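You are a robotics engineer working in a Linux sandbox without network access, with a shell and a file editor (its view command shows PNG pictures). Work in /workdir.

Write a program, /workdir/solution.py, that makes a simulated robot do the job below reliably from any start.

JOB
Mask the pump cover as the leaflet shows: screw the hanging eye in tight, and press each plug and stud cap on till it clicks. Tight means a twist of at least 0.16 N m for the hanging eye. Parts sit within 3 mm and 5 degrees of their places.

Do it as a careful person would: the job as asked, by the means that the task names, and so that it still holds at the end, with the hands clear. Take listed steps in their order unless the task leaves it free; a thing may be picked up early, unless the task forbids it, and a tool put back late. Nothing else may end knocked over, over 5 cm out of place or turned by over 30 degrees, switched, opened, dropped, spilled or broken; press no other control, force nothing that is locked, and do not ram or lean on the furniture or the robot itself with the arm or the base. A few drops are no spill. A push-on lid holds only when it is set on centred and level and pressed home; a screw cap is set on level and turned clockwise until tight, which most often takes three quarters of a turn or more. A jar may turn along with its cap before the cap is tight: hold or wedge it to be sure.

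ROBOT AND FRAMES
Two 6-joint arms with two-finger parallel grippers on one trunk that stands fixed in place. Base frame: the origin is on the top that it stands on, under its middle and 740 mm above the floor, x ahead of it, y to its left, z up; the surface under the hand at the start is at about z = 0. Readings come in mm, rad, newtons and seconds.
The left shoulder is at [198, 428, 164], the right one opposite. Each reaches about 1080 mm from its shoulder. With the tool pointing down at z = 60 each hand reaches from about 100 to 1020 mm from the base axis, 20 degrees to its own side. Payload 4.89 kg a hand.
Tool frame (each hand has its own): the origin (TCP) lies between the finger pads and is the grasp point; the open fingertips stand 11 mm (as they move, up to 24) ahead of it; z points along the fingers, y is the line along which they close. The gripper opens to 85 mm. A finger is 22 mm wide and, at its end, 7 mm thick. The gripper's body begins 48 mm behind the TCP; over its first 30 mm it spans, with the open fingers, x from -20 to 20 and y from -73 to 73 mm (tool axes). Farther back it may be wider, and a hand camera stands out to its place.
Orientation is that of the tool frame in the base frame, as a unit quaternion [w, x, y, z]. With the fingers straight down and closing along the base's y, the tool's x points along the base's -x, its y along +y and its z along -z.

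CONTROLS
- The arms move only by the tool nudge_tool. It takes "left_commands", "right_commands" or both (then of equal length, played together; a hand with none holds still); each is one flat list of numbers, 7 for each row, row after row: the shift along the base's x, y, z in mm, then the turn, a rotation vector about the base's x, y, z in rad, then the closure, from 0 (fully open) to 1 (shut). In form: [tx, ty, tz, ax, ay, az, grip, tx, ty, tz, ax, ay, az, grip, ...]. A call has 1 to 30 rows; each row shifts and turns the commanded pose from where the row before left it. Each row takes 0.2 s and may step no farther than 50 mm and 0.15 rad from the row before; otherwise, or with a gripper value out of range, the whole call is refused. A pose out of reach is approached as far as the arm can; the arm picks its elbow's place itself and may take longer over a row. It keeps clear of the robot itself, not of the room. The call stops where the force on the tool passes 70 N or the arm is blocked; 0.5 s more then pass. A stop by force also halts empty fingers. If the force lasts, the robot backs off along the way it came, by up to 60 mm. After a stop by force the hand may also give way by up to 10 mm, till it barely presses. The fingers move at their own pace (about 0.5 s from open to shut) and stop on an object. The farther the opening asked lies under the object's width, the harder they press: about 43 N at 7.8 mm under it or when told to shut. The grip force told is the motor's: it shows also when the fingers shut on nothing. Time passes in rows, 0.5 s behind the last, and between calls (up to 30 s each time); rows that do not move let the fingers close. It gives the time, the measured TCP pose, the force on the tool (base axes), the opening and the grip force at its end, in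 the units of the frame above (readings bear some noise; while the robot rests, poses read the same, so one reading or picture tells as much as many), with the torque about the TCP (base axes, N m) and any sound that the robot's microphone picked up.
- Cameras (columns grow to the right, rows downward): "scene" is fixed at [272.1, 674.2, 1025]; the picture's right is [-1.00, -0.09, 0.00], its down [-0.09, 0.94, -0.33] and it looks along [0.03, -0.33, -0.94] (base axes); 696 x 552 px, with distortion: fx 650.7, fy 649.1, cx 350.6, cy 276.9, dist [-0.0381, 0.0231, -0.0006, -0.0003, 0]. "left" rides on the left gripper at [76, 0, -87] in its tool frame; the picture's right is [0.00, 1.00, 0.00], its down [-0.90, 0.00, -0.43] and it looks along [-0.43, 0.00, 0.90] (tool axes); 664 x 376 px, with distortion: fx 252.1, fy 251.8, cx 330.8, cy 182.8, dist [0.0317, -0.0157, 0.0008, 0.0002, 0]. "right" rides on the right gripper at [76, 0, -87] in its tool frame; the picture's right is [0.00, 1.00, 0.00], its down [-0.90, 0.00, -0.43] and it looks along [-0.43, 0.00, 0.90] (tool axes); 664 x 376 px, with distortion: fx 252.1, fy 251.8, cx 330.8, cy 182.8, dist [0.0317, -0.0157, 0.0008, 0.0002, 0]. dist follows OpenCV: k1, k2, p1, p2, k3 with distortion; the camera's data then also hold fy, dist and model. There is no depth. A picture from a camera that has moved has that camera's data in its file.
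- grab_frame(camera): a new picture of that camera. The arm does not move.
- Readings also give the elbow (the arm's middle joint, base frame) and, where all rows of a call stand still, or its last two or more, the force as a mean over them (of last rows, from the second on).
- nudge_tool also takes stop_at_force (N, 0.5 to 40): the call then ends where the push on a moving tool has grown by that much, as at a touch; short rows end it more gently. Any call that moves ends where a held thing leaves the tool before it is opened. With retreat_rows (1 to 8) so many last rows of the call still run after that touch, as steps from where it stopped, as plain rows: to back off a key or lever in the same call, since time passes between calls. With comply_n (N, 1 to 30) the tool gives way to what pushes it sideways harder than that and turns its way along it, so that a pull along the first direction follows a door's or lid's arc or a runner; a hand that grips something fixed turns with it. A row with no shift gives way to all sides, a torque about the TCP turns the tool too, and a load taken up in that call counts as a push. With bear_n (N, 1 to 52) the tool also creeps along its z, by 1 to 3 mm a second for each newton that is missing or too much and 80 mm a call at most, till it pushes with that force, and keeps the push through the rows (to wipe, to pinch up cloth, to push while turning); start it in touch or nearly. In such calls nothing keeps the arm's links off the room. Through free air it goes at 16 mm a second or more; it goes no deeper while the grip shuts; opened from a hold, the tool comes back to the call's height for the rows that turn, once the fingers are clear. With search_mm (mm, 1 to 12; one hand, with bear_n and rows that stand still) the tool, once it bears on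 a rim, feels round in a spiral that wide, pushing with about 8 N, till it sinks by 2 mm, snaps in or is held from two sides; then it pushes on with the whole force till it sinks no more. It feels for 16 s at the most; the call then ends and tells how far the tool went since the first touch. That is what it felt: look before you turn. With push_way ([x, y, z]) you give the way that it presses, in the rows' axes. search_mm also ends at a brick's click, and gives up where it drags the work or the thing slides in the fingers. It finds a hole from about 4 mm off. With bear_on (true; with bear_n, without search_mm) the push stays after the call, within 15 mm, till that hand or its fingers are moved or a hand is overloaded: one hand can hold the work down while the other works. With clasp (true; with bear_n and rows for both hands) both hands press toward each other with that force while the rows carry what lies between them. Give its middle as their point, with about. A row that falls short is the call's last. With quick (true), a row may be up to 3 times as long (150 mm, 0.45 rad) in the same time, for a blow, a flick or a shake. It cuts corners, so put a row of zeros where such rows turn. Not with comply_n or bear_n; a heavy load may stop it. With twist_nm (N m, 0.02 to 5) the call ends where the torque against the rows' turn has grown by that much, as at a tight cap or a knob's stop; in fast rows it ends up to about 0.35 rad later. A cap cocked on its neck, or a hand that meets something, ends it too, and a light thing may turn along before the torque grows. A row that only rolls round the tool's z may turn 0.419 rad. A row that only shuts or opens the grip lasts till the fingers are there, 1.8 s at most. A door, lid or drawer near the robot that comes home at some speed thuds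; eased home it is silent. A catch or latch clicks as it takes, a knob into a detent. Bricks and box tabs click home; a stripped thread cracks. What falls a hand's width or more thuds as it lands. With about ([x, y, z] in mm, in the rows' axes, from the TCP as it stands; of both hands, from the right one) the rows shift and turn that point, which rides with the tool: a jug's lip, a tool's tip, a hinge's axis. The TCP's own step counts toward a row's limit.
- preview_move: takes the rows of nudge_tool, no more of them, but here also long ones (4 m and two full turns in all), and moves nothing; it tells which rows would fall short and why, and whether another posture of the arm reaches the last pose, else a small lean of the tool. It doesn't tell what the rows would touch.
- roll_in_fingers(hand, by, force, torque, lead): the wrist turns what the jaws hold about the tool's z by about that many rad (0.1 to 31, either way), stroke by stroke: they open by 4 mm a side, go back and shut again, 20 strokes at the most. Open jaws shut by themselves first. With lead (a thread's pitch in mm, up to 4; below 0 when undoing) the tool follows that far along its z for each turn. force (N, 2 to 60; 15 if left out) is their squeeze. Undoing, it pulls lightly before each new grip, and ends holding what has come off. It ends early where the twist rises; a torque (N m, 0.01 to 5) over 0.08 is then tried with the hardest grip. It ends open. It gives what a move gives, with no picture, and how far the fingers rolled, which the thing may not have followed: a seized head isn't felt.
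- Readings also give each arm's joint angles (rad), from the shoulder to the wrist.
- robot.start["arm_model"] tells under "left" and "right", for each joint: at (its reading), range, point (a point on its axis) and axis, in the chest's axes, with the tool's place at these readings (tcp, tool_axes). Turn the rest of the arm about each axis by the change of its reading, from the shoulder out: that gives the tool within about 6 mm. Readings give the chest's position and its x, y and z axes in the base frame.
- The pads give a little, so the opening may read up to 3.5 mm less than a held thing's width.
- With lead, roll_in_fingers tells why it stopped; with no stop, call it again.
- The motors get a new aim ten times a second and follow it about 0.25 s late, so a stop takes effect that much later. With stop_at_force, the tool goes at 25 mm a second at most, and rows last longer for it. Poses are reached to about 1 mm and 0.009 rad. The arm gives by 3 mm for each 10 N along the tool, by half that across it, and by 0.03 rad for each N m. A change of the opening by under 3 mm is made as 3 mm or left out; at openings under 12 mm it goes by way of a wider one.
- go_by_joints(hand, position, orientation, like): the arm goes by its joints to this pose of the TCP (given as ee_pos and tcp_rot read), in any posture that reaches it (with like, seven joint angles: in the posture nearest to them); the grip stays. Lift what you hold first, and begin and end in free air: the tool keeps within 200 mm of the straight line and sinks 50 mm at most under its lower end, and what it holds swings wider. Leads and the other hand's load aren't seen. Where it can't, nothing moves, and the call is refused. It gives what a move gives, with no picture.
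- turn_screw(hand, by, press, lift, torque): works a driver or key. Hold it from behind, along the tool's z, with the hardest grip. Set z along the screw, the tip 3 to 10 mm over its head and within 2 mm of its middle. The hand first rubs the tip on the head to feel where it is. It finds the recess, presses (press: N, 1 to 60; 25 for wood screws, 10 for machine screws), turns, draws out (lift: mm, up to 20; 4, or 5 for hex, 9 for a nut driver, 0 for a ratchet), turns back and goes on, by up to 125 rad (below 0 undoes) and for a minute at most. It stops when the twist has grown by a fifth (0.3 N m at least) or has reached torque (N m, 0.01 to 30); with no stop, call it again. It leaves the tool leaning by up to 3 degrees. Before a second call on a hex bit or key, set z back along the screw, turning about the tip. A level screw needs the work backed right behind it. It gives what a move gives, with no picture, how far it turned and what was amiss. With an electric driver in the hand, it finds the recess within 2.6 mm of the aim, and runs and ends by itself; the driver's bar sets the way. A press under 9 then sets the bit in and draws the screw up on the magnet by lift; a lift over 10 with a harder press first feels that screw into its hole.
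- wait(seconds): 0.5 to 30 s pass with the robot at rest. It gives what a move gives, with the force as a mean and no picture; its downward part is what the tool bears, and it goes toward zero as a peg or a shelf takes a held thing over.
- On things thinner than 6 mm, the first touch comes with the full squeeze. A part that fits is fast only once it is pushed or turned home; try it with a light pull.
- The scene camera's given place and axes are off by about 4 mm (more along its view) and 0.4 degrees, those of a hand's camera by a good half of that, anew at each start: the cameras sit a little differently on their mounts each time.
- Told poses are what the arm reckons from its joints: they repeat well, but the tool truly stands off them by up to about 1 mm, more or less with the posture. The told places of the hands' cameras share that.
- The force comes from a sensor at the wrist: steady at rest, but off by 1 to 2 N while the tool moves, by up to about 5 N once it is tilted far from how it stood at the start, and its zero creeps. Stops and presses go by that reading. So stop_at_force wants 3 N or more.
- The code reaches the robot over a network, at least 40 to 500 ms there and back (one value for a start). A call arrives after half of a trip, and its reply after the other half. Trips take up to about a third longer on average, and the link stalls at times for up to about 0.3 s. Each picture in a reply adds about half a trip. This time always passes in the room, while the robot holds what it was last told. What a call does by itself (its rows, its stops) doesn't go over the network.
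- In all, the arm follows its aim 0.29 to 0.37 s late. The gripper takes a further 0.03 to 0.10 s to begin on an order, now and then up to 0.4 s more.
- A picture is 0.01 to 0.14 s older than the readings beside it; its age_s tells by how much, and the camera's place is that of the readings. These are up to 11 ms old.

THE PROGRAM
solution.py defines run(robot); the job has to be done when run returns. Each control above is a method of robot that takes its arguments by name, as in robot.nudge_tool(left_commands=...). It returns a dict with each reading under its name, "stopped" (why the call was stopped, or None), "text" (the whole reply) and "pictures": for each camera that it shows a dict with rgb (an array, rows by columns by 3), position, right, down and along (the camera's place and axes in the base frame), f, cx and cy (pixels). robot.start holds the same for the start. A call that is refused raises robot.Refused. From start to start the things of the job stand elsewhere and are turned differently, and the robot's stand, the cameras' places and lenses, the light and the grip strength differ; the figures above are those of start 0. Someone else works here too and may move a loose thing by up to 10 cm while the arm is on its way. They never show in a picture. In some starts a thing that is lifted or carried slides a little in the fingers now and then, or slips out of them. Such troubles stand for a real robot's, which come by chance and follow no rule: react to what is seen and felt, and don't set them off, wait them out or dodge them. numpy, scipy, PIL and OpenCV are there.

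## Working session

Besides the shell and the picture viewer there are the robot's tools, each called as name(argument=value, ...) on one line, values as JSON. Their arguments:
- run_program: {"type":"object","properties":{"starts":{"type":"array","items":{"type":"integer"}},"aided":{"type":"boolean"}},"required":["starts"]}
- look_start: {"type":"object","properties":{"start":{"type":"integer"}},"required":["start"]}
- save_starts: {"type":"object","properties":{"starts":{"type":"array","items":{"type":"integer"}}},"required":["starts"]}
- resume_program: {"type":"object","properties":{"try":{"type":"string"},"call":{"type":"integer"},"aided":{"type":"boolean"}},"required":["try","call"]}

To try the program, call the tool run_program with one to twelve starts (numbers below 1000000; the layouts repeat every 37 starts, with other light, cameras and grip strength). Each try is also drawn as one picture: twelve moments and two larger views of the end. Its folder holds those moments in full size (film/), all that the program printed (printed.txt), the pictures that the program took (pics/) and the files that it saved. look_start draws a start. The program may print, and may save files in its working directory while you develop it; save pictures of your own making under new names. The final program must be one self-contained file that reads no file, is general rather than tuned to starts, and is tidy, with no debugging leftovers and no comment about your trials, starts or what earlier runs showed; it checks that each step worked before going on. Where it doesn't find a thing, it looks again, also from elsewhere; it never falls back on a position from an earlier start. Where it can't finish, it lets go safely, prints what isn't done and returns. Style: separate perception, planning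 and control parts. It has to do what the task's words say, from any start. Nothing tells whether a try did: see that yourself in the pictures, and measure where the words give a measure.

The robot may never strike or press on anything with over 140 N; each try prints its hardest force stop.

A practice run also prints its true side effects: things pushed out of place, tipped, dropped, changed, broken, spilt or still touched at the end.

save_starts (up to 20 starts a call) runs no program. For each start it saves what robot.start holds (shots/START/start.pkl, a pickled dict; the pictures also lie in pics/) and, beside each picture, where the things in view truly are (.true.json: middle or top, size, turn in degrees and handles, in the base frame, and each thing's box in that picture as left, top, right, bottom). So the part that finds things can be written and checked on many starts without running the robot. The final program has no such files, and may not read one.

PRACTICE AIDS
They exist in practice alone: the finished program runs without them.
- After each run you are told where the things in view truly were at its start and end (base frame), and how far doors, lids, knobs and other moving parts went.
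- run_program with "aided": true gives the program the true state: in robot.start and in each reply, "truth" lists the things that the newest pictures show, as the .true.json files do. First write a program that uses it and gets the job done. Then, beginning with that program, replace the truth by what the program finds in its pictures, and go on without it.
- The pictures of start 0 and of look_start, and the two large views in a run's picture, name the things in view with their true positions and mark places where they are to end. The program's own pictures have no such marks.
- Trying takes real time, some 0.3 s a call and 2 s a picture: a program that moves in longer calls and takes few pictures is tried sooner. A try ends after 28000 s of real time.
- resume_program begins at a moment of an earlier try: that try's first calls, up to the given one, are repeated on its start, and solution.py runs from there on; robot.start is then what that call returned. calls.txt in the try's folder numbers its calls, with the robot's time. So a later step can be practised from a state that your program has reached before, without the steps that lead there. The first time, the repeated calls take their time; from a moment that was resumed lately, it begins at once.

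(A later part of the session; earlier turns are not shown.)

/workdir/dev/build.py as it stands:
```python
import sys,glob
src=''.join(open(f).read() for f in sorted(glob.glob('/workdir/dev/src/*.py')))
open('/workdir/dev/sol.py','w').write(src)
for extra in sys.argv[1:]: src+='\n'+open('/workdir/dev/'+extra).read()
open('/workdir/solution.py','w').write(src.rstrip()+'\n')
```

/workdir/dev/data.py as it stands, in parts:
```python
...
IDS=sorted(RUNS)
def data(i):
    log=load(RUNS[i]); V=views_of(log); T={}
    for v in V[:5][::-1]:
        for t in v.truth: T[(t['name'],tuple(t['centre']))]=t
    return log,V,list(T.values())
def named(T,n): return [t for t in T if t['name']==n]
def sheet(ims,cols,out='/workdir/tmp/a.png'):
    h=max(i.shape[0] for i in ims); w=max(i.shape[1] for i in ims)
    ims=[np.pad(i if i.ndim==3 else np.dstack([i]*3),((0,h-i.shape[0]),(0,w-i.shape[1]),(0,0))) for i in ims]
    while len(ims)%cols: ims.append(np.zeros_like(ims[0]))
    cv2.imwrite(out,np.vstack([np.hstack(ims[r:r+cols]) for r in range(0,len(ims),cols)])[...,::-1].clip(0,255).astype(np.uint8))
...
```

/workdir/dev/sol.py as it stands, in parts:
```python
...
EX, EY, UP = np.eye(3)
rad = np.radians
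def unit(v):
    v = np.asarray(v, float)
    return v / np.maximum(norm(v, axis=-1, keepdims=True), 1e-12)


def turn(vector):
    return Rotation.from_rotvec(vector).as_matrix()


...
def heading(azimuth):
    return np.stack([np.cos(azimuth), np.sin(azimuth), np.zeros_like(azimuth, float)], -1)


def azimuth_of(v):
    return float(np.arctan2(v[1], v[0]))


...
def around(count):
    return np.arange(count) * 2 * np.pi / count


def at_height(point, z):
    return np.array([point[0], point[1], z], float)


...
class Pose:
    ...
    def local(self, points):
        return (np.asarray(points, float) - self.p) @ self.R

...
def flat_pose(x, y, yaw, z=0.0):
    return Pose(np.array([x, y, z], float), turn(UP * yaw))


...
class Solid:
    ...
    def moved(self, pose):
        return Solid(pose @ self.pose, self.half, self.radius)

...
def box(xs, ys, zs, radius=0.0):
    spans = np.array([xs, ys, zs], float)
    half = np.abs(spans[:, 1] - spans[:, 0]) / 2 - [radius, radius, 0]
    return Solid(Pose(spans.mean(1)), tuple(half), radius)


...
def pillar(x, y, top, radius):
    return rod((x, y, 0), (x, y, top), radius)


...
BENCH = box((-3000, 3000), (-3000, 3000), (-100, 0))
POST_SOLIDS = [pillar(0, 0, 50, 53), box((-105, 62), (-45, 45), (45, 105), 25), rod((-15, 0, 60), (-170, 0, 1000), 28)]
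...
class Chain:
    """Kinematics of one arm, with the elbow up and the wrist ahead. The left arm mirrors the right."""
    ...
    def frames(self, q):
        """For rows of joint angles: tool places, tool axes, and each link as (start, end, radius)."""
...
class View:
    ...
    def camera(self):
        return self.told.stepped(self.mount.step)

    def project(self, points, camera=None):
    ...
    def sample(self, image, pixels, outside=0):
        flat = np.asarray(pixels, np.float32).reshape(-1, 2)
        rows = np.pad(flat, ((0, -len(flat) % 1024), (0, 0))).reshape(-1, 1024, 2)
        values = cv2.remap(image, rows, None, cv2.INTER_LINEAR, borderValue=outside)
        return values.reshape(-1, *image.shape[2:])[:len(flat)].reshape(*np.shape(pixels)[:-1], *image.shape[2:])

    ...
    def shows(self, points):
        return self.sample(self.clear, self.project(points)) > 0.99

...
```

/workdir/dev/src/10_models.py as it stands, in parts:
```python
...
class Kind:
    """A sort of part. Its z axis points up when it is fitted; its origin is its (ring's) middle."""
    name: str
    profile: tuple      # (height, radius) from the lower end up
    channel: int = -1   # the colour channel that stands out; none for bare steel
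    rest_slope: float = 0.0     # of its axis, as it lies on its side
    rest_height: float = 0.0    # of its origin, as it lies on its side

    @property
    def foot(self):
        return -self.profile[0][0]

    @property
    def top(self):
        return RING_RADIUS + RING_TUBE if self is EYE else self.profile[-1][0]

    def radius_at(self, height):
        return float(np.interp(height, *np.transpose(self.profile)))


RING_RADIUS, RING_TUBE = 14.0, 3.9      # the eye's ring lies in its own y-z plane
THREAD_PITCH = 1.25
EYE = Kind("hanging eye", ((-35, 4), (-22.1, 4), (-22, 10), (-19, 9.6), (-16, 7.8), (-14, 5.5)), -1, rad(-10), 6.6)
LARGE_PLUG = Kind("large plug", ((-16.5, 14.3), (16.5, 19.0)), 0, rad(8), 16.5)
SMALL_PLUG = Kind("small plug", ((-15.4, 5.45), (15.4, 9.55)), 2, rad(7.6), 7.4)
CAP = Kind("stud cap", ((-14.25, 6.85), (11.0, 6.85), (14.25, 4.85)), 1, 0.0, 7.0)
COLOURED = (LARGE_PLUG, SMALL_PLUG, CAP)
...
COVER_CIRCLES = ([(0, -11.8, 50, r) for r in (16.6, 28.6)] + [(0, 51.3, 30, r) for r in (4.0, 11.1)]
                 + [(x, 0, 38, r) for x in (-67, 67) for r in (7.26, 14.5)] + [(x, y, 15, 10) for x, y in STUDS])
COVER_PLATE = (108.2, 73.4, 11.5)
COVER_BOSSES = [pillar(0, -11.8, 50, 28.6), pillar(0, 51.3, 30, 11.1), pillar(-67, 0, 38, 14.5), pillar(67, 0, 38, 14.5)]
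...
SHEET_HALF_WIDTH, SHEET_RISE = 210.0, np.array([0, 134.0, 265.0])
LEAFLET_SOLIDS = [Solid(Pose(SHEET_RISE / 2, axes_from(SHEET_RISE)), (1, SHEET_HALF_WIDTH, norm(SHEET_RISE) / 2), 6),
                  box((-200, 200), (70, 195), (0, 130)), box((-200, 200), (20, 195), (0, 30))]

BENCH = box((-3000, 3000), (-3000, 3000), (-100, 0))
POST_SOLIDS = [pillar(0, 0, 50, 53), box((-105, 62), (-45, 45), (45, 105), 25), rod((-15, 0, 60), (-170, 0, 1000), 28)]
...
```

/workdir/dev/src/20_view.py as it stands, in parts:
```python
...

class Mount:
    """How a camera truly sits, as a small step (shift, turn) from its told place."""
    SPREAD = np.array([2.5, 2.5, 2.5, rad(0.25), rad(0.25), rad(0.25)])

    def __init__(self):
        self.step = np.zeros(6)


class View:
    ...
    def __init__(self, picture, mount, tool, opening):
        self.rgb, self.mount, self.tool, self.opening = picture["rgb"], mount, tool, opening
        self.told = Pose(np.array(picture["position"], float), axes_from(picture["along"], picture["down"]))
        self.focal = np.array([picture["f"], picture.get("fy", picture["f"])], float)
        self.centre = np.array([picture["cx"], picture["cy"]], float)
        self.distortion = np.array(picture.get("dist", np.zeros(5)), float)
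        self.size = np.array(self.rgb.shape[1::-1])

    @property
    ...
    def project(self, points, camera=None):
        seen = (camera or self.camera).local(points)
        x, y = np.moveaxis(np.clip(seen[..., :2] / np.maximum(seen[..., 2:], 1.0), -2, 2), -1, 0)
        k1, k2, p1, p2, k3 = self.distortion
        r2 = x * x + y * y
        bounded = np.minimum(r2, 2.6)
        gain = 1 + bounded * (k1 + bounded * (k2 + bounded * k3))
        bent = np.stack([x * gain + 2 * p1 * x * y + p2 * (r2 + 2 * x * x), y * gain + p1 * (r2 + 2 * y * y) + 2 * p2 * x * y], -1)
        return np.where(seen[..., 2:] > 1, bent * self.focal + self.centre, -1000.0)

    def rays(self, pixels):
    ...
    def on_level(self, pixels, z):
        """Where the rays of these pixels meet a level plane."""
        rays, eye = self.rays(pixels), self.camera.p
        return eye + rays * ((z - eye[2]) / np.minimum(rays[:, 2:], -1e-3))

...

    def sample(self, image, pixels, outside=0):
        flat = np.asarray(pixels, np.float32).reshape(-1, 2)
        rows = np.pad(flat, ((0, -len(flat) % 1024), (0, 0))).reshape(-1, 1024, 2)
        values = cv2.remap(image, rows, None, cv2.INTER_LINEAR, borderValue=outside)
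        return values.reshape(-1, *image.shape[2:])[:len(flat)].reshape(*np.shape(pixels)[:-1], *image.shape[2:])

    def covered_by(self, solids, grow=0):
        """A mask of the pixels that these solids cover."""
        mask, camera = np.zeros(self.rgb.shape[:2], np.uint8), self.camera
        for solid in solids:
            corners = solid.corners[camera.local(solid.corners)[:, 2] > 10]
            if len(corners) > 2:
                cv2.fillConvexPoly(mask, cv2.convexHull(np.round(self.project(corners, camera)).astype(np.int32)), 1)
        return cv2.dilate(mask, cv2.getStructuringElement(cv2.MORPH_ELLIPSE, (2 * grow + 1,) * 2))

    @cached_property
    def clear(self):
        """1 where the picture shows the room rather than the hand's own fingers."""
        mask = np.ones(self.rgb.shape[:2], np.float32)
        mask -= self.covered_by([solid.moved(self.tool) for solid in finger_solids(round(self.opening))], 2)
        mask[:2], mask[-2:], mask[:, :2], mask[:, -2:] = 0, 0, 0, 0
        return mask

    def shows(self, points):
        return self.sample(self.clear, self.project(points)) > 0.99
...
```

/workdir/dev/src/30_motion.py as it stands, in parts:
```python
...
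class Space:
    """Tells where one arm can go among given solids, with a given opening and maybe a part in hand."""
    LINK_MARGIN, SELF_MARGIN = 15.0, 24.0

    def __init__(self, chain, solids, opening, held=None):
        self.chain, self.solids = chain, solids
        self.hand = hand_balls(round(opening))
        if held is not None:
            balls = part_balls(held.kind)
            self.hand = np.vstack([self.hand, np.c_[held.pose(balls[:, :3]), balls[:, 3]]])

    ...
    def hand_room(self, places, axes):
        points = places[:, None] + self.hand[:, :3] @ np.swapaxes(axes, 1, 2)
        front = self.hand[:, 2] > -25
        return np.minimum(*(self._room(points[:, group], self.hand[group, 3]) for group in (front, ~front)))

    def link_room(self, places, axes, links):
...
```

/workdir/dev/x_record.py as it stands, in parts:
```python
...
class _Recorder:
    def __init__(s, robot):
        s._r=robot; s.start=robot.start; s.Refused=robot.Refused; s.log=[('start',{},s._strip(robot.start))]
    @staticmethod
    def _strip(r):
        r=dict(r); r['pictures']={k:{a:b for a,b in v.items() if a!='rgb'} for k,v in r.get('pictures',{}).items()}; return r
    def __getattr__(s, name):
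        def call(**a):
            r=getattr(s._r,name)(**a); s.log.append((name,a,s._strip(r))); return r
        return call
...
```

View /workdir/tmp/a.png

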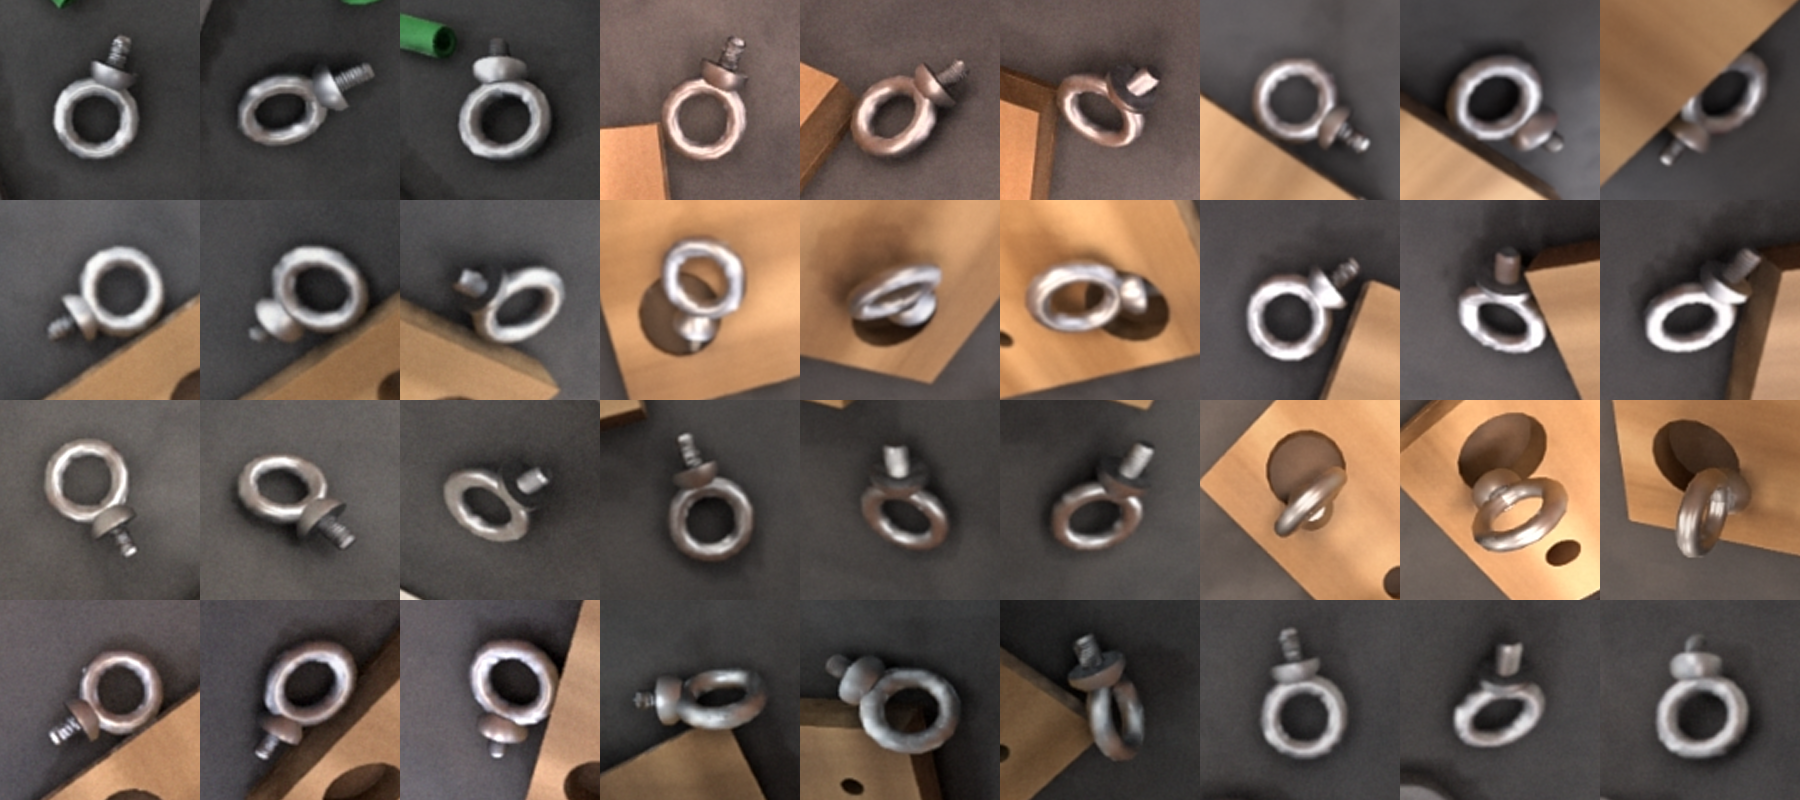

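```bash
cd /workdir && python3 - <<'EOF'
import sys; sys.path.insert(0,'/workdir/dev')
from data import *
ims=[]; S=set()
for i in IDS:
    log,V,T=data(i)
    for t in T: S.add((t['name'],tuple(t['size'])))
    if i in (1,6,22,23,30,35):
      for n,z in (('peg board',12),('plug block',21)):
        t=named(T,n)[0]; P=flat_pose(*t['centre'][:2],rad(t['yaw']),z)
        g=np.arange(-75,75,.5); X=P(np.stack([*np.meshgrid(g,-g),np.zeros((300,300))],-1))
        vs=sorted(V,key=lambda v:norm(v.camera.p[:2]-P.p[:2])/v.camera.p[2])
        vs=[v for v in vs if v.shows(X[::30,::30]).mean()>.9]
        ims.append(vs[0].sample(vs[0].rgb,vs[0].project(X)))
sheet(ims,6); print(sorted(S))
log,V,T=data(23); ch=Chain('left',log[0][2]); q=np.delete(log[-1][2]['left_joint angles'],2)
pl,ax,li=ch.frames(q); print(Space(ch,[BENCH],85).link_room(pl,ax,li), Space(ch,POST_SOLIDS,85).link_room(pl,ax,li),Space(ch,POST_SOLIDS,85).hand_room(pl,ax)); print([(a[0],b[0],r) for a,b,r in li])
EOF
```

```text
[('hanging eye', (38.0, 20.0, 54.0)), ('large plug', (38.0, 38.0, 33.0)), ('leaflet', (420.0, 193.0, 265.0)), ('peg board', (120.0, 120.0, 21.0)), ('plug block', (130.0, 125.0, 21.0)), ('pump cover', (220.0, 150.0, 50.0)), ('small plug', (19.0, 19.0, 31.0)), ('stud cap', (14.0, 14.0, 29.0))]
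[8.93] [8.93] [60.]
[(array([ 60. , 420.1,  14.1]), array([ 60. , 420.1,  74.1]), 72), (array([ 60. , 420.1,  74.1]), array([ 60. , 420.1, 184.1]), 62), (array([ 60. , 420.1, 164.1]), array([-81.87, 350.55, 164.1 ]), 62), (array([-63.91, 359.36, 164.1 ]), array([-50.83, 332.66, 588.06]), 54), (array([-61.6 , 327.38, 588.06]), array([ 73.08, 393.41, 588.06]), 60), (array([ 66.8 , 390.33, 588.06]), array([116.9 , 288.13, 212.95]), 42), (array([134.86, 296.93, 212.95]), array([  2.86, 232.23, 212.95]), 44), (array([ -1.18, 240.49, 209.02]), array([ 47.4 , 141.37, 256.09]), 44), (array([ 28.95, 149.15, 266.03]), array([ 43.36, 149.63, 252.16]), 44)]
```

View /workdir/tmp/a.png

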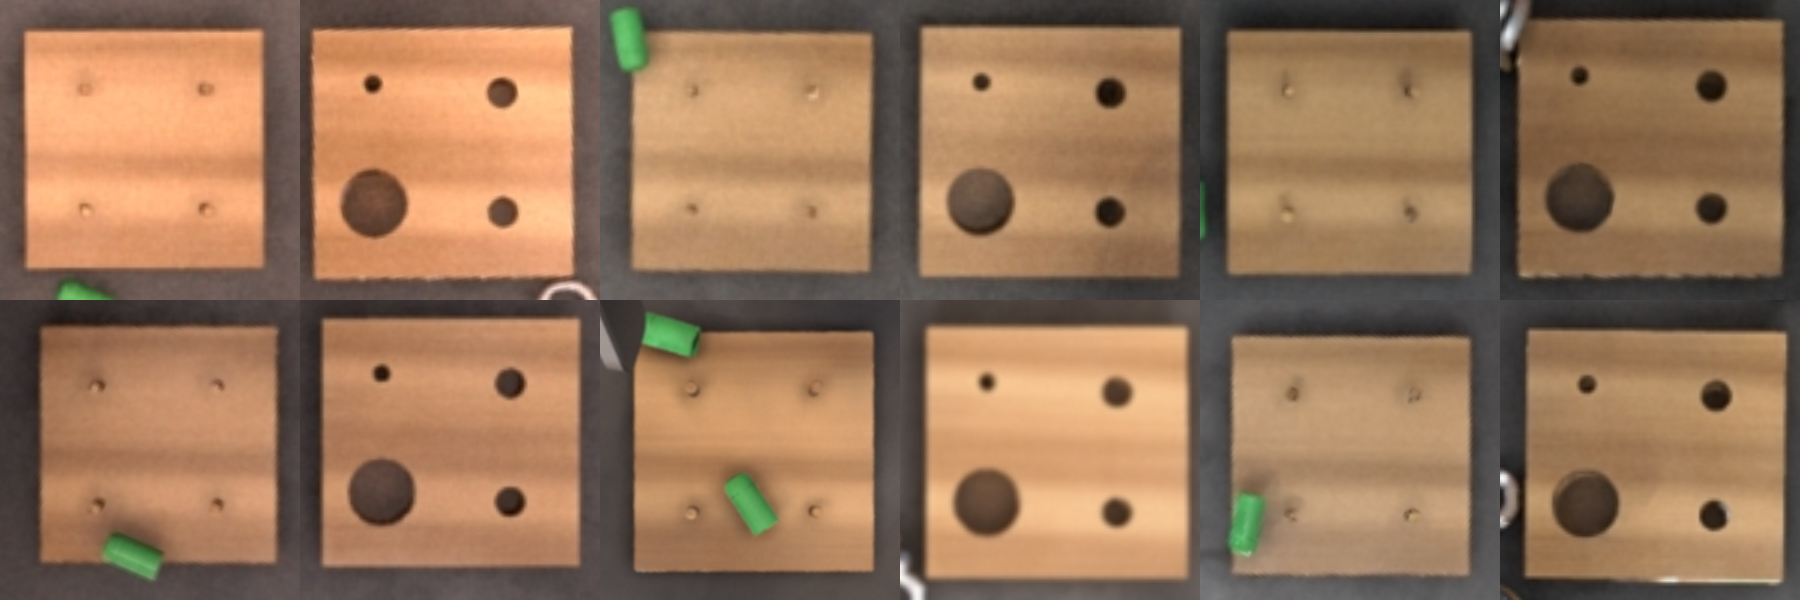

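```bash
cd /workdir && sed -i 's/LINK_MARGIN, SELF_MARGIN = 15.0, 24.0/LINK_MARGIN, SELF_MARGIN = 15.0, 36.0/' dev/src/30_motion.py
python3 - <<'EOF'
s=open('/workdir/dev/src/20_view.py').read()
a=s.index('    @cached_property\n    def grey')
s=s[:a]+'''    def shade(self, name):
        """The picture in one of the SHADES; not a number where the fingers are."""
        if name not in self._shades:
            red, green, blue = cv2.split(cv2.GaussianBlur(self.rgb.astype(np.float32), (0, 0), 0.6))
            self._shades[name] = np.where(self.clear > 0, SHADES[name](red, green, blue), np.nan).astype(np.float32)
        return self._shades[name]


'''
s=s.replace('''        self.size = np.array(self.rgb.shape[1::-1])
''','''        self._shades = {}
''')
s=s.replace('''    def sample(self, image, pixels, outside=0):''','''    @staticmethod
    def sample(image, pixels):''').replace('borderValue=outside','borderMode=cv2.BORDER_REPLICATE')
s=s.replace('''class Mount:''','''def share(excess, brightness, low, high):
    """How far a colour's excess, as a share of the brightness, has come from low to high."""
    return np.clip((excess / (brightness + 20) - low) / (high - low), 0, 1)


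# Ways to read a picture. The tints are linear, for finding edges exactly; the others are for searching.
SHADES = {
    "red tint": lambda r, g, b: (r + b - 2 * g) / 12,
    "green tint": lambda r, g, b: (2 * g - r - b) / 12,
    "blue tint": lambda r, g, b: np.maximum(b - g, 0) / 6,
    "red": lambda r, g, b: share(np.minimum(r + b - 2 * g, r - g), r, 0.15, 0.45),
    "green": lambda r, g, b: share(g - np.maximum(r, b), g, 0.05, 0.3),
    "blue": lambda r, g, b: share(np.minimum(b - g, (b - r) * 0.7), b, 0.1, 0.33),
    "wood": lambda r, g, b: share(np.minimum(r - b, 2.5 * (g - b)), r, 0.15, 0.35) * np.clip((r - g) / 10, 0, 1),
    "light": lambda r, g, b: 4 * np.log((r + g + b) / 3 + 15),
    "paper": lambda r, g, b: 1.5 * np.log(np.minimum(g, b) + 15),
    "steel": lambda r, g, b: 3 * np.log(b + 15) + 5 * np.log((b + 15) / (np.maximum(r, b) + 15)).clip(-9, -0.15),
}


class Mount:''')
open('/workdir/dev/src/20_view.py','w').write(s)
s=open('/workdir/dev/src/10_models.py').read()
s=s.replace('''    channel: int = -1   # the colour channel that stands out; none for bare steel
''','''    colour: str
''').replace('(-14, 5.5)), -1,','(-14, 5.5)), "steel",').replace('19.0)), 0,','19.0)), "red",').replace('9.55)), 2,','9.55)), "blue",').replace('4.85)), 1,','4.85)), "green",')
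s=s.replace('''BENCH = box(''','''# The wooden holders as (half length, half width, height), with their holes or pegs as (x, y, radius).
BLOCK, BLOCK_HOLES = (65.0, 62.5, 21.0), [(-35, -25, 16.5), (-35, 35, 4.5), (30, -30, 7.5), (30, 30, 7.5)]
BOARD, BOARD_PEGS = (60.0, 60.0, 12.0), [(x, y, 3) for x in (-30, 30) for y in (-30, 30)]
BLOCK_SOLIDS = [box((-BLOCK[0], BLOCK[0]), (-BLOCK[1], BLOCK[1]), (0, BLOCK[2]))]
BOARD_SOLIDS = ([box((-BOARD[0], BOARD[0]), (-BOARD[1], BOARD[1]), (0, BOARD[2]))]
                + [pillar(x, y, 21, r) for x, y, r in BOARD_PEGS])

BENCH = box(''')
open('/workdir/dev/src/10_models.py','w').write(s)
EOF
cat > dev/src/22_search.py <<'EOF'
# ======================================================================================
# Perception: searching for a thing by its pattern of light and shade
# ======================================================================================

@dataclass(frozen=True, eq=False)
class Pattern:
    """Pairs of points on a thing: in the given shade the first of a pair stands out against the second."""
    shade: str
    pairs: np.ndarray


def circle_pairs(x, y, z, radius, gap, count):
    """Pairs across a level circle, from inside to outside; the other way with a gap below zero."""
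    return np.array([x, y, z]) + heading(around(count))[:, None] * np.array([[radius - gap], [radius + gap]])


def line_pairs(start, end, across, count):
    return np.linspace(start, end, count)[:, None] + np.array([np.negative(across), across])


def plate_pairs(length, width, height, gap, corner=6):
    """Pairs across the edge of a level rectangle."""
    sides = [line_pairs((corner - length, s * width, height), (length - corner, s * width, height), EY * s * gap, 7) for s in (-1, 1)]
    sides += [line_pairs((s * length, corner - width, height), (s * length, width - corner, height), EX * s * gap, 7) for s in (-1, 1)]
    return np.concatenate(sides)


def cover_pattern(gap):
    rims = [circle_pairs(x, y, z, r, min(gap, r - 1) * (-1 if (x, y, z, r) in COVER_BORES else 1), 12 if r > 15 else 6)
            for x, y, z, r in COVER_CIRCLES]
    return Pattern("light", np.concatenate(rims + [plate_pairs(*COVER_PLATE, gap * 1.5, 20)]))


def leaflet_pattern(gap):
    slope, width = unit(SHEET_RISE), EX * SHEET_HALF_WIDTH
    foot = line_pairs(-0.97 * width, 0.97 * width, -slope * gap, 24)
    sides = [line_pairs(s * width + 10 * slope, s * width + 190 * slope, EX * s * gap, 10) for s in (-1, 1)]
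    return Pattern("paper", np.concatenate([foot, *sides]))


def block_pattern(gap):
    holes = [circle_pairs(x, y, BLOCK[2], (r + gap) * 0.75, -(r + gap) * 0.5, 4) for x, y, r in BLOCK_HOLES]
    return Pattern("light", np.concatenate([plate_pairs(*BLOCK, gap), *holes]))


def board_pattern(gap):
    return Pattern("light", plate_pairs(*BOARD, gap))


def part_pattern(kind, gap=2.2):
    if kind is EYE:
        spokes = heading(around(14))[:, [2, 0, 1]]
        ring = [(RING_RADIUS * s, RING_RADIUS * s + 6.5 * way) for s in spokes for way in (s, -s, EX, -EX)
                if s[2] > -0.85 or way @ s <= 0]
        shank = [(h * UP + r * s, h * UP + (r + 7) * s) for h, r in ((-19, 6), (-20, 6), (-30, 0.5)) for s in heading(around(6))]
        return Pattern(kind.colour, np.array(ring + shank))
    heights = np.linspace(gap - kind.foot, kind.top - gap, 4)
    sides = [circle_pairs(0, 0, h, kind.radius_at(h), gap, 8) for h in heights]
    ends = [circle_pairs(0, 0, h, kind.radius_at(h) * 0.6, 0, 5) + np.sign(h) * gap * np.array([-UP, UP])
            for h in (-kind.foot, kind.top)]
    return Pattern(kind.colour, np.concatenate(sides + ends))


def match(images, pattern, places, axes):
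    """How well the pattern shows at each of many poses, from -1 to 1; images maps views to their shade."""
    scores = []
    for first in range(0, len(places), 1000):
        turned = pattern.pairs.reshape(-1, 3) @ np.swapaxes(axes[first:first + 1000], 1, 2)
        points = (places[first:first + 1000, None] + turned).astype(np.float32)
        total, seen = 0, 0
        for view, image in images.items():
            values = view.sample(image, view.project(points))
            contrast = np.tanh(values[:, 0::2] - values[:, 1::2])
            total, seen = total + np.nansum(contrast, 1), seen + np.isfinite(contrast).sum(1)
        scores.append(total / np.maximum(seen, len(pattern.pairs) * (0.3 + 0.3 * len(images))))
    return np.concatenate(scores)


def best_matches(images, pattern, places, axes, count=1, apart=0.0):
    """The best poses among all the places, each taken with all the axes; no two of them alike."""
    places, axes = np.repeat(places, len(axes), 0), np.tile(axes, (len(places), 1, 1))
    scores, found = match(images, pattern, places, axes), []
    while len(found) < count and np.isfinite(scores).any():
        best = scores.argmax()
        found.append(Pose(places[best], axes[best]))
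        scores[norm(places - places[best], axis=1) + 20 * norm(axes - axes[best], axis=(1, 2)) <= apart] = -np.inf
    return found


def climb(images, pattern, pose, spread, rounds=6):
    """Improves a pose by ever smaller random steps (shift, turn along the base's axes); gives (score, pose)."""
    rng, score = np.random.default_rng(0), -1.0
    for scale in np.geomspace(1, 0.12, rounds):
        steps = rng.normal(0, scale, (40 * np.count_nonzero(spread), 6)) * spread
        steps[0] = 0
        places, axes = pose.p + steps[:, :3], turn(steps[:, 3:]) @ pose.R
        scores = match(images, pattern, places, axes)
        score, pose = float(scores.max()), Pose(places[scores.argmax()], axes[scores.argmax()])
    return score, pose


def level_spread(shift, yaw):
    return np.array([shift, shift, 0, 0, 0, yaw], float)


def grid(middle, radius, step):
    ticks = np.arange(-(radius // step), radius // step + 1) * step
    offsets = np.stack([*np.meshgrid(ticks, ticks), np.zeros((len(ticks),) * 2)], -1).reshape(-1, 3)
    return middle + offsets[norm(offsets, axis=1) <= radius]


def yaws(angles):
    return turn(np.multiply.outer(angles, UP))


def shades_of(views, name, hidden=()):
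    """The views in a shade, with what the hidden solids cover left out."""
    return {view: np.where(view.covered_by(hidden, 1) > 0, np.float32(np.nan), view.shade(name)) for view in views}


def blob_places(images, height, least_area):
    """Where the blobs of a colour lie, if they are at this height; least_area is in mm squared."""
    places = []
    for view, image in images.items():
        _, _, stats, middles = cv2.connectedComponentsWithStats((image > 0.5).astype(np.uint8))
        if len(middles) > 1:
            places += [place for place, area in zip(view.on_level(middles[1:], height), stats[1:, 4])
                       if area / view.scale(place) ** 2 > least_area and norm(place - view.camera.p) < 800]
    return places


def thinned(places, apart):
    kept = []
    for place in places:
        if all(norm(place - other) > apart for other in kept):
            kept.append(place)
    return kept


def find_cover(views, places):
    """The cover, if its large bore lies over one of the places: (score, pose)."""
    images, (x, y, z, _) = shades_of(views, "light"), COVER_CIRCLES[0]
    rims = np.concatenate([circle_pairs(0, 0, z, r, gap, 8) for (*_, r), gap in zip(COVER_CIRCLES, (-5, 5))])
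    found = []
    for bore in best_matches(images, Pattern("light", rims), places, np.eye(3)[None], 6, 20):
        axes = yaws(around(72))
        middles = bore.p - axes @ [x, y, 0]
        for best in np.argsort(-match(images, cover_pattern(4), middles, axes))[:2]:
            found.append(climb(images, cover_pattern(3), Pose(middles[best], axes[best]), level_spread(2, 0.03), 3))
    return max(found, key=lambda pair: pair[0])


def find_leaflet(views, places, facing):
    """The leaflet, if its foot is near one of the places and it leans about the given way: (score, pose)."""
    images = shades_of(views, "paper")
    axes = yaws(azimuth_of(facing) - np.pi / 2 + rad(np.arange(-36, 37, 6)))
    rough = best_matches(images, leaflet_pattern(12), places, axes, 4, 25)
    return max((climb(images, leaflet_pattern(4), pose, level_spread(8, 0.04)) for pose in rough), key=lambda pair: pair[0])


def find_holder(views, pattern, places):
    """A wooden holder near one of the places: (score, pose)."""
    images, found = shades_of(views, "light"), [(0.0, None)]
    for place in places:
        for pose in best_matches(images, pattern(7), grid(at_height(place, 0), 18, 6), yaws(around(48)), 2, 15):
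            pose = climb(images, pattern(4), pose, level_spread(3, 0.05), 3)[1]
            found.append(climb(images, pattern(2), pose, level_spread(1, 0.015), 4))
    return max(found, key=lambda pair: pair[0])


EOF
python3 - <<'EOF'
s=open('/workdir/dev/src/10_models.py').read()
s=s.replace('''COVER_PLATE =''','''COVER_BORES = COVER_CIRCLES[0:8:2]
COVER_PLATE =''')
open('/workdir/dev/src/10_models.py','w').write(s)
s=open('/workdir/dev/src/20_view.py').read()
s=s.replace('''        seen = (camera or self.camera).local(points)
        x, y = np.moveaxis(np.clip(seen[..., :2] / np.maximum(seen[..., 2:], 1.0), -2, 2), -1, 0)
        k1, k2, p1, p2, k3 = self.distortion
        r2 = x * x + y * y
        bounded = np.minimum(r2, 2.6)
        gain = 1 + bounded * (k1 + bounded * (k2 + bounded * k3))
        bent = np.stack([x * gain + 2 * p1 * x * y + p2 * (r2 + 2 * x * x), y * gain + p1 * (r2 + 2 * y * y) + 2 * p2 * x * y], -1)
        return np.where(seen[..., 2:] > 1, bent * self.focal + self.centre, -1000.0)
''','''        camera, points = camera or self.camera, np.asarray(points)
        precision = np.result_type(points, np.float32)
        across, down, depth = camera.R.T.astype(precision) @ (points.reshape(-1, 3) - camera.p.astype(precision)).T
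        x, y = (np.where(depth > 1, offset / np.maximum(depth, 1), 2).clip(-2, 2) for offset in (across, down))
        k1, k2, p1, p2, k3 = self.distortion.tolist()
        r2 = np.minimum(x * x + y * y, 2.6)
        gain = 1 + r2 * (k1 + r2 * (k2 + r2 * k3)) + 2 * (p2 * x + p1 * y)
        (fx, fy), (cx, cy) = self.focal.tolist(), self.centre.tolist()
        return np.stack([(x * gain + p2 * r2) * fx + cx, (y * gain + p1 * r2) * fy + cy], -1).reshape(*points.shape[:-1], 2)
''')
open('/workdir/dev/src/20_view.py','w').write(s)
EOF
cat > tmp/p1.py <<'EOF'
import sys,time; sys.path.insert(0,'/workdir/dev')
from data import *
def err(P,t,per=360,off=0):
    return norm(P.p[:2]-t['centre'][:2]), (np.degrees(azimuth_of(P.R[:,0]))-t['yaw']-off+per/2)%per-per/2
for i in map(int,sys.argv[1:]) if sys.argv[1:] else IDS:
    log,V,T=data(i); m=1 if V[0].side=='left' else -1; U,W=unit([1,m,0]),unit([1,-m,0]); V=V[:5]; t0=time.time()
    s,P=find_cover(V,np.array([u*U+v*W for u in range(100,700,4) for v in range(-200,200,4)])); o=f'{i} cover {s:.2f} %.1f %.1f'%err(P,named(T,'pump cover')[0],90)+f' {time.time()-t0:.1f}s'; t0=time.time()
    s,P=find_leaflet(V,np.array([u*U+v*W for u in range(100,700,16) for v in range(100,340,12)]),W); t=named(T,'leaflet')[0]
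    o+=f' | leaflet {s:.2f} {P.local(t["centre"])[:2]} %.1f'%err(P,t,180)[1]+f' {time.time()-t0:.1f}s'; t0=time.time()
    seeds=thinned([p for p in blob_places(shades_of(V,'wood',[x.moved(P) for x in LEAFLET_SOLIDS]),16,6000) if -200<p@U<900 and -340<p@W<350],25)
    for n,pat,per in (('plug block',block_pattern,360),('peg board',board_pattern,90)):
        s,P=find_holder(V,pat,seeds); o+=f' | {n} {s:.2f} %.1f %.1f'%err(P,named(T,n)[0],per); seeds=[p for p in seeds if norm(p-P.p)>60]
    print(o,len(seeds),f'{time.time()-t0:.1f}s',flush=True)
EOF
python3 dev/build.py; export OMP_NUM_THREADS=1; python3 tmp/p1.py
```

```text
0 cover 0.96 1.8 -0.2 0.2s | leaflet 0.59 [-2.58 95.62] 0.8 0.1s | plug block 0.85 3.6 -0.1 | peg board 0.90 3.8 -0.0 0 0.1s
1 cover 0.93 3.8 0.4 0.2s | leaflet 0.12 [110.19 226.16] -8.4 0.1s | plug block 0.96 2.4 0.5 | peg board 0.96 3.7 0.1 0 0.2s
2 cover 0.85 7.1 0.0 0.2s | leaflet 0.30 [ 9.09 91.56] -0.2 0.1s | plug block 0.96 6.1 0.5 | peg board 0.82 9.6 0.6 0 0.1s
3 cover 0.92 3.5 -0.4 0.2s | leaflet 0.65 [ 1.47 96.28] 0.0 0.1s | plug block 0.94 3.6 0.3 | peg board 0.88 5.0 0.3 0 0.2s
4 cover 0.92 5.2 0.4 0.2s | leaflet 0.68 [-1.13 98.47] -0.2 0.1s | plug block 0.86 6.4 -0.2 | peg board 0.91 5.5 -0.0 0 0.2s
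5 cover 0.95 1.2 0.4 0.2s | leaflet 0.36 [-0.96 97.4 ] -0.3 0.1s | plug block 0.98 1.5 -0.5 | peg board 0.93 2.9 -0.2 0 0.1s
6 cover 0.95 0.7 0.4 0.2s | leaflet 0.84 [-0.5  96.84] -0.1 0.1s | plug block 0.98 1.2 -0.2 | peg board 0.84 2.0 -0.4 0 0.1s
7 cover 0.90 2.0 0.1 0.2s | leaflet 0.61 [ 1.73 94.8 ] -0.4 0.1s | plug block 0.98 1.6 -0.4 | peg board 0.96 2.4 0.0 0 0.1s
8 cover 0.95 0.4 0.1 0.2s | leaflet 0.45 [ 0.13 93.9 ] -0.7 0.1s | plug block 0.99 0.1 0.2 | peg board 0.97 1.2 0.4 0 0.1s
9 cover 0.89 7.4 0.2 0.2s | leaflet 0.83 [ 8.67 97.95] 0.3 0.1s | plug block 0.98 6.9 -0.1 | peg board 0.74 7.9 0.0 0 0.2s
10 cover 0.94 3.9 -0.3 0.2s | leaflet 0.46 [-3.74 99.81] 0.5 0.1s | plug block 0.96 3.6 -0.1 | peg board 0.95 3.8 0.1 0 0.1s
11 cover 0.92 2.2 0.2 0.2s | leaflet 0.48 [ 0.27 93.77] -0.5 0.1s | plug block 0.99 2.6 -0.1 | peg board 0.91 4.1 -0.5 0 0.1s
12 cover 0.91 1.5 0.1 0.2s | leaflet 0.19 [ 2.77 94.04] -0.4 0.1s | plug block 0.94 2.2 0.2 | peg board 0.96 1.7 -0.1 0 0.1s
13 cover 0.89 2.0 0.2 0.2s | leaflet 0.57 [ 0.08 92.1 ] -0.3 0.1s | plug block 0.99 1.7 0.2 | peg board 0.98 2.5 0.4 0 0.1s
14 cover 0.88 2.8 -0.3 0.2s | leaflet 0.67 [ 1.37 96.21] -0.6 0.1s | plug block 0.97 2.7 0.1 | peg board 0.97 2.4 -0.2 0 0.1s
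15 cover 0.95 1.6 -0.1 0.2s | leaflet 0.66 [-0.05 93.89] 0.2 0.1s | plug block 0.97 1.7 0.6 | peg board 0.97 2.3 0.0 0 0.2s
16 cover 0.95 1.8 -0.8 0.2s | leaflet 0.89 [-0.48 94.  ] -0.5 0.1s | plug block 0.99 2.8 -0.1 | peg board 0.97 1.3 0.1 0 0.1s
17 cover 0.75 1.7 -0.1 0.2s | leaflet 0.09 [-40.3  270.01] 10.1 0.1s | plug block 0.90 3.4 0.0 | peg board 0.94 2.2 -0.2 0 0.1s
18 cover 0.89 2.9 -0.3 0.2s | leaflet 0.85 [-2.62 92.5 ] 0.3 0.1s | plug block 0.98 3.4 -0.2 | peg board 0.94 3.0 -0.1 0 0.1s
19 cover 0.82 0.9 -0.3 0.2s | leaflet 0.66 [ -3.12 100.21] -0.8 0.1s | plug block 0.80 3.5 -0.3 | peg board 0.79 3.3 0.0 0 0.2s
20 cover 0.77 3.6 -0.1 0.2s | leaflet 0.86 [-0.52 93.33] -0.4 0.1s | plug block 0.82 5.5 0.3 | peg board 0.64 6.6 0.3 0 0.1s
21 cover 0.90 2.2 -0.3 0.2s | leaflet 0.13 [ 31.41 148.07] 40.3 0.1s | plug block 0.96 3.0 0.1 | peg board 0.96 1.5 0.1 0 0.1s
22 cover 0.66 1.6 -0.1 0.2s | leaflet 0.15 [-282.07   95.74] 1.0 0.1s | plug block 0.63 2.4 -1.5 | peg board 0.91 1.0 0.0 0 0.1s
23 cover 0.84 3.2 -0.1 0.2s | leaflet 0.78 [-1.05 94.17] -0.4 0.1s | plug block 0.76 6.9 0.5 | peg board 0.77 4.3 -0.3 0 0.1s
24 cover 0.94 3.9 0.1 0.2s | leaflet 0.55 [ 2.   93.26] -0.2 0.1s | plug block 0.97 3.3 -0.1 | peg board 0.93 5.0 0.4 0 0.1s
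25 cover 0.79 3.7 0.0 0.2s | leaflet 0.54 [-0.19 98.35] 0.0 0.1s | plug block 0.79 3.6 0.4 | peg board 0.77 4.4 0.2 0 0.1s
26 cover 0.60 0.8 -0.2 0.2s | leaflet 0.39 [-10.04  93.16] 0.7 0.1s | plug block 0.83 3.3 0.0 | peg board 0.82 2.4 0.1 0 0.1s
27 cover 0.94 0.2 -0.3 0.2s | leaflet 0.54 [ 0.27 95.6 ] -0.4 0.1s | plug block 0.97 1.0 -0.2 | peg board 0.91 1.8 -0.9 0 0.1s
28 cover 0.93 1.5 0.4 0.2s | leaflet 0.78 [ 0.86 96.66] 0.6 0.1s | plug block 0.97 1.1 -0.4 | peg board 0.93 2.3 0.0 0 0.1s
29 cover 0.91 1.6 -0.3 0.2s | leaflet 0.53 [-3.22 96.43] 0.1 0.1s | plug block 0.97 1.2 -0.2 | peg board 0.98 2.1 0.1 0 0.1s
30 cover 0.91 3.2 0.4 0.2s | leaflet 0.38 [-5.03 96.97] -0.1 0.1s | plug block 0.97 4.4 -0.0 | peg board 0.90 3.7 0.0 0 0.2s
32 cover 0.93 3.6 -0.7 0.2s | leaflet 0.39 [ 0.42 99.04] 0.1 0.1s | plug block 0.99 3.1 0.2 | peg board 0.99 3.2 0.5 0 0.1s
33 cover 0.93 2.2 -0.2 0.2s | leaflet 0.14 [208.03 325.49] -32.1 0.1s | plug block 0.93 4.6 -0.0 | peg board 0.82 3.6 -0.1 0 0.1s
34 cover 0.94 1.2 -0.2 0.2s | leaflet 0.67 [-4.12 95.12] -0.9 0.1s | plug block 0.99 1.6 -0.1 | peg board 0.97 2.1 -0.0 0 0.1s
35 cover 0.89 2.7 -0.3 0.2s | leaflet 0.54 [-5.38 97.43] -0.6 0.1s | plug block 0.96 4.1 -0.9 | peg board 0.88 3.1 0.3 0 0.2s
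36 cover 0.95 1.3 -0.2 0.2s | leaflet 0.19 [ 1.37 95.84] -1.0 0.1s | plug block 0.99 1.9 -0.0 | peg board 0.97 1.8 0.1 0 0.1s
```

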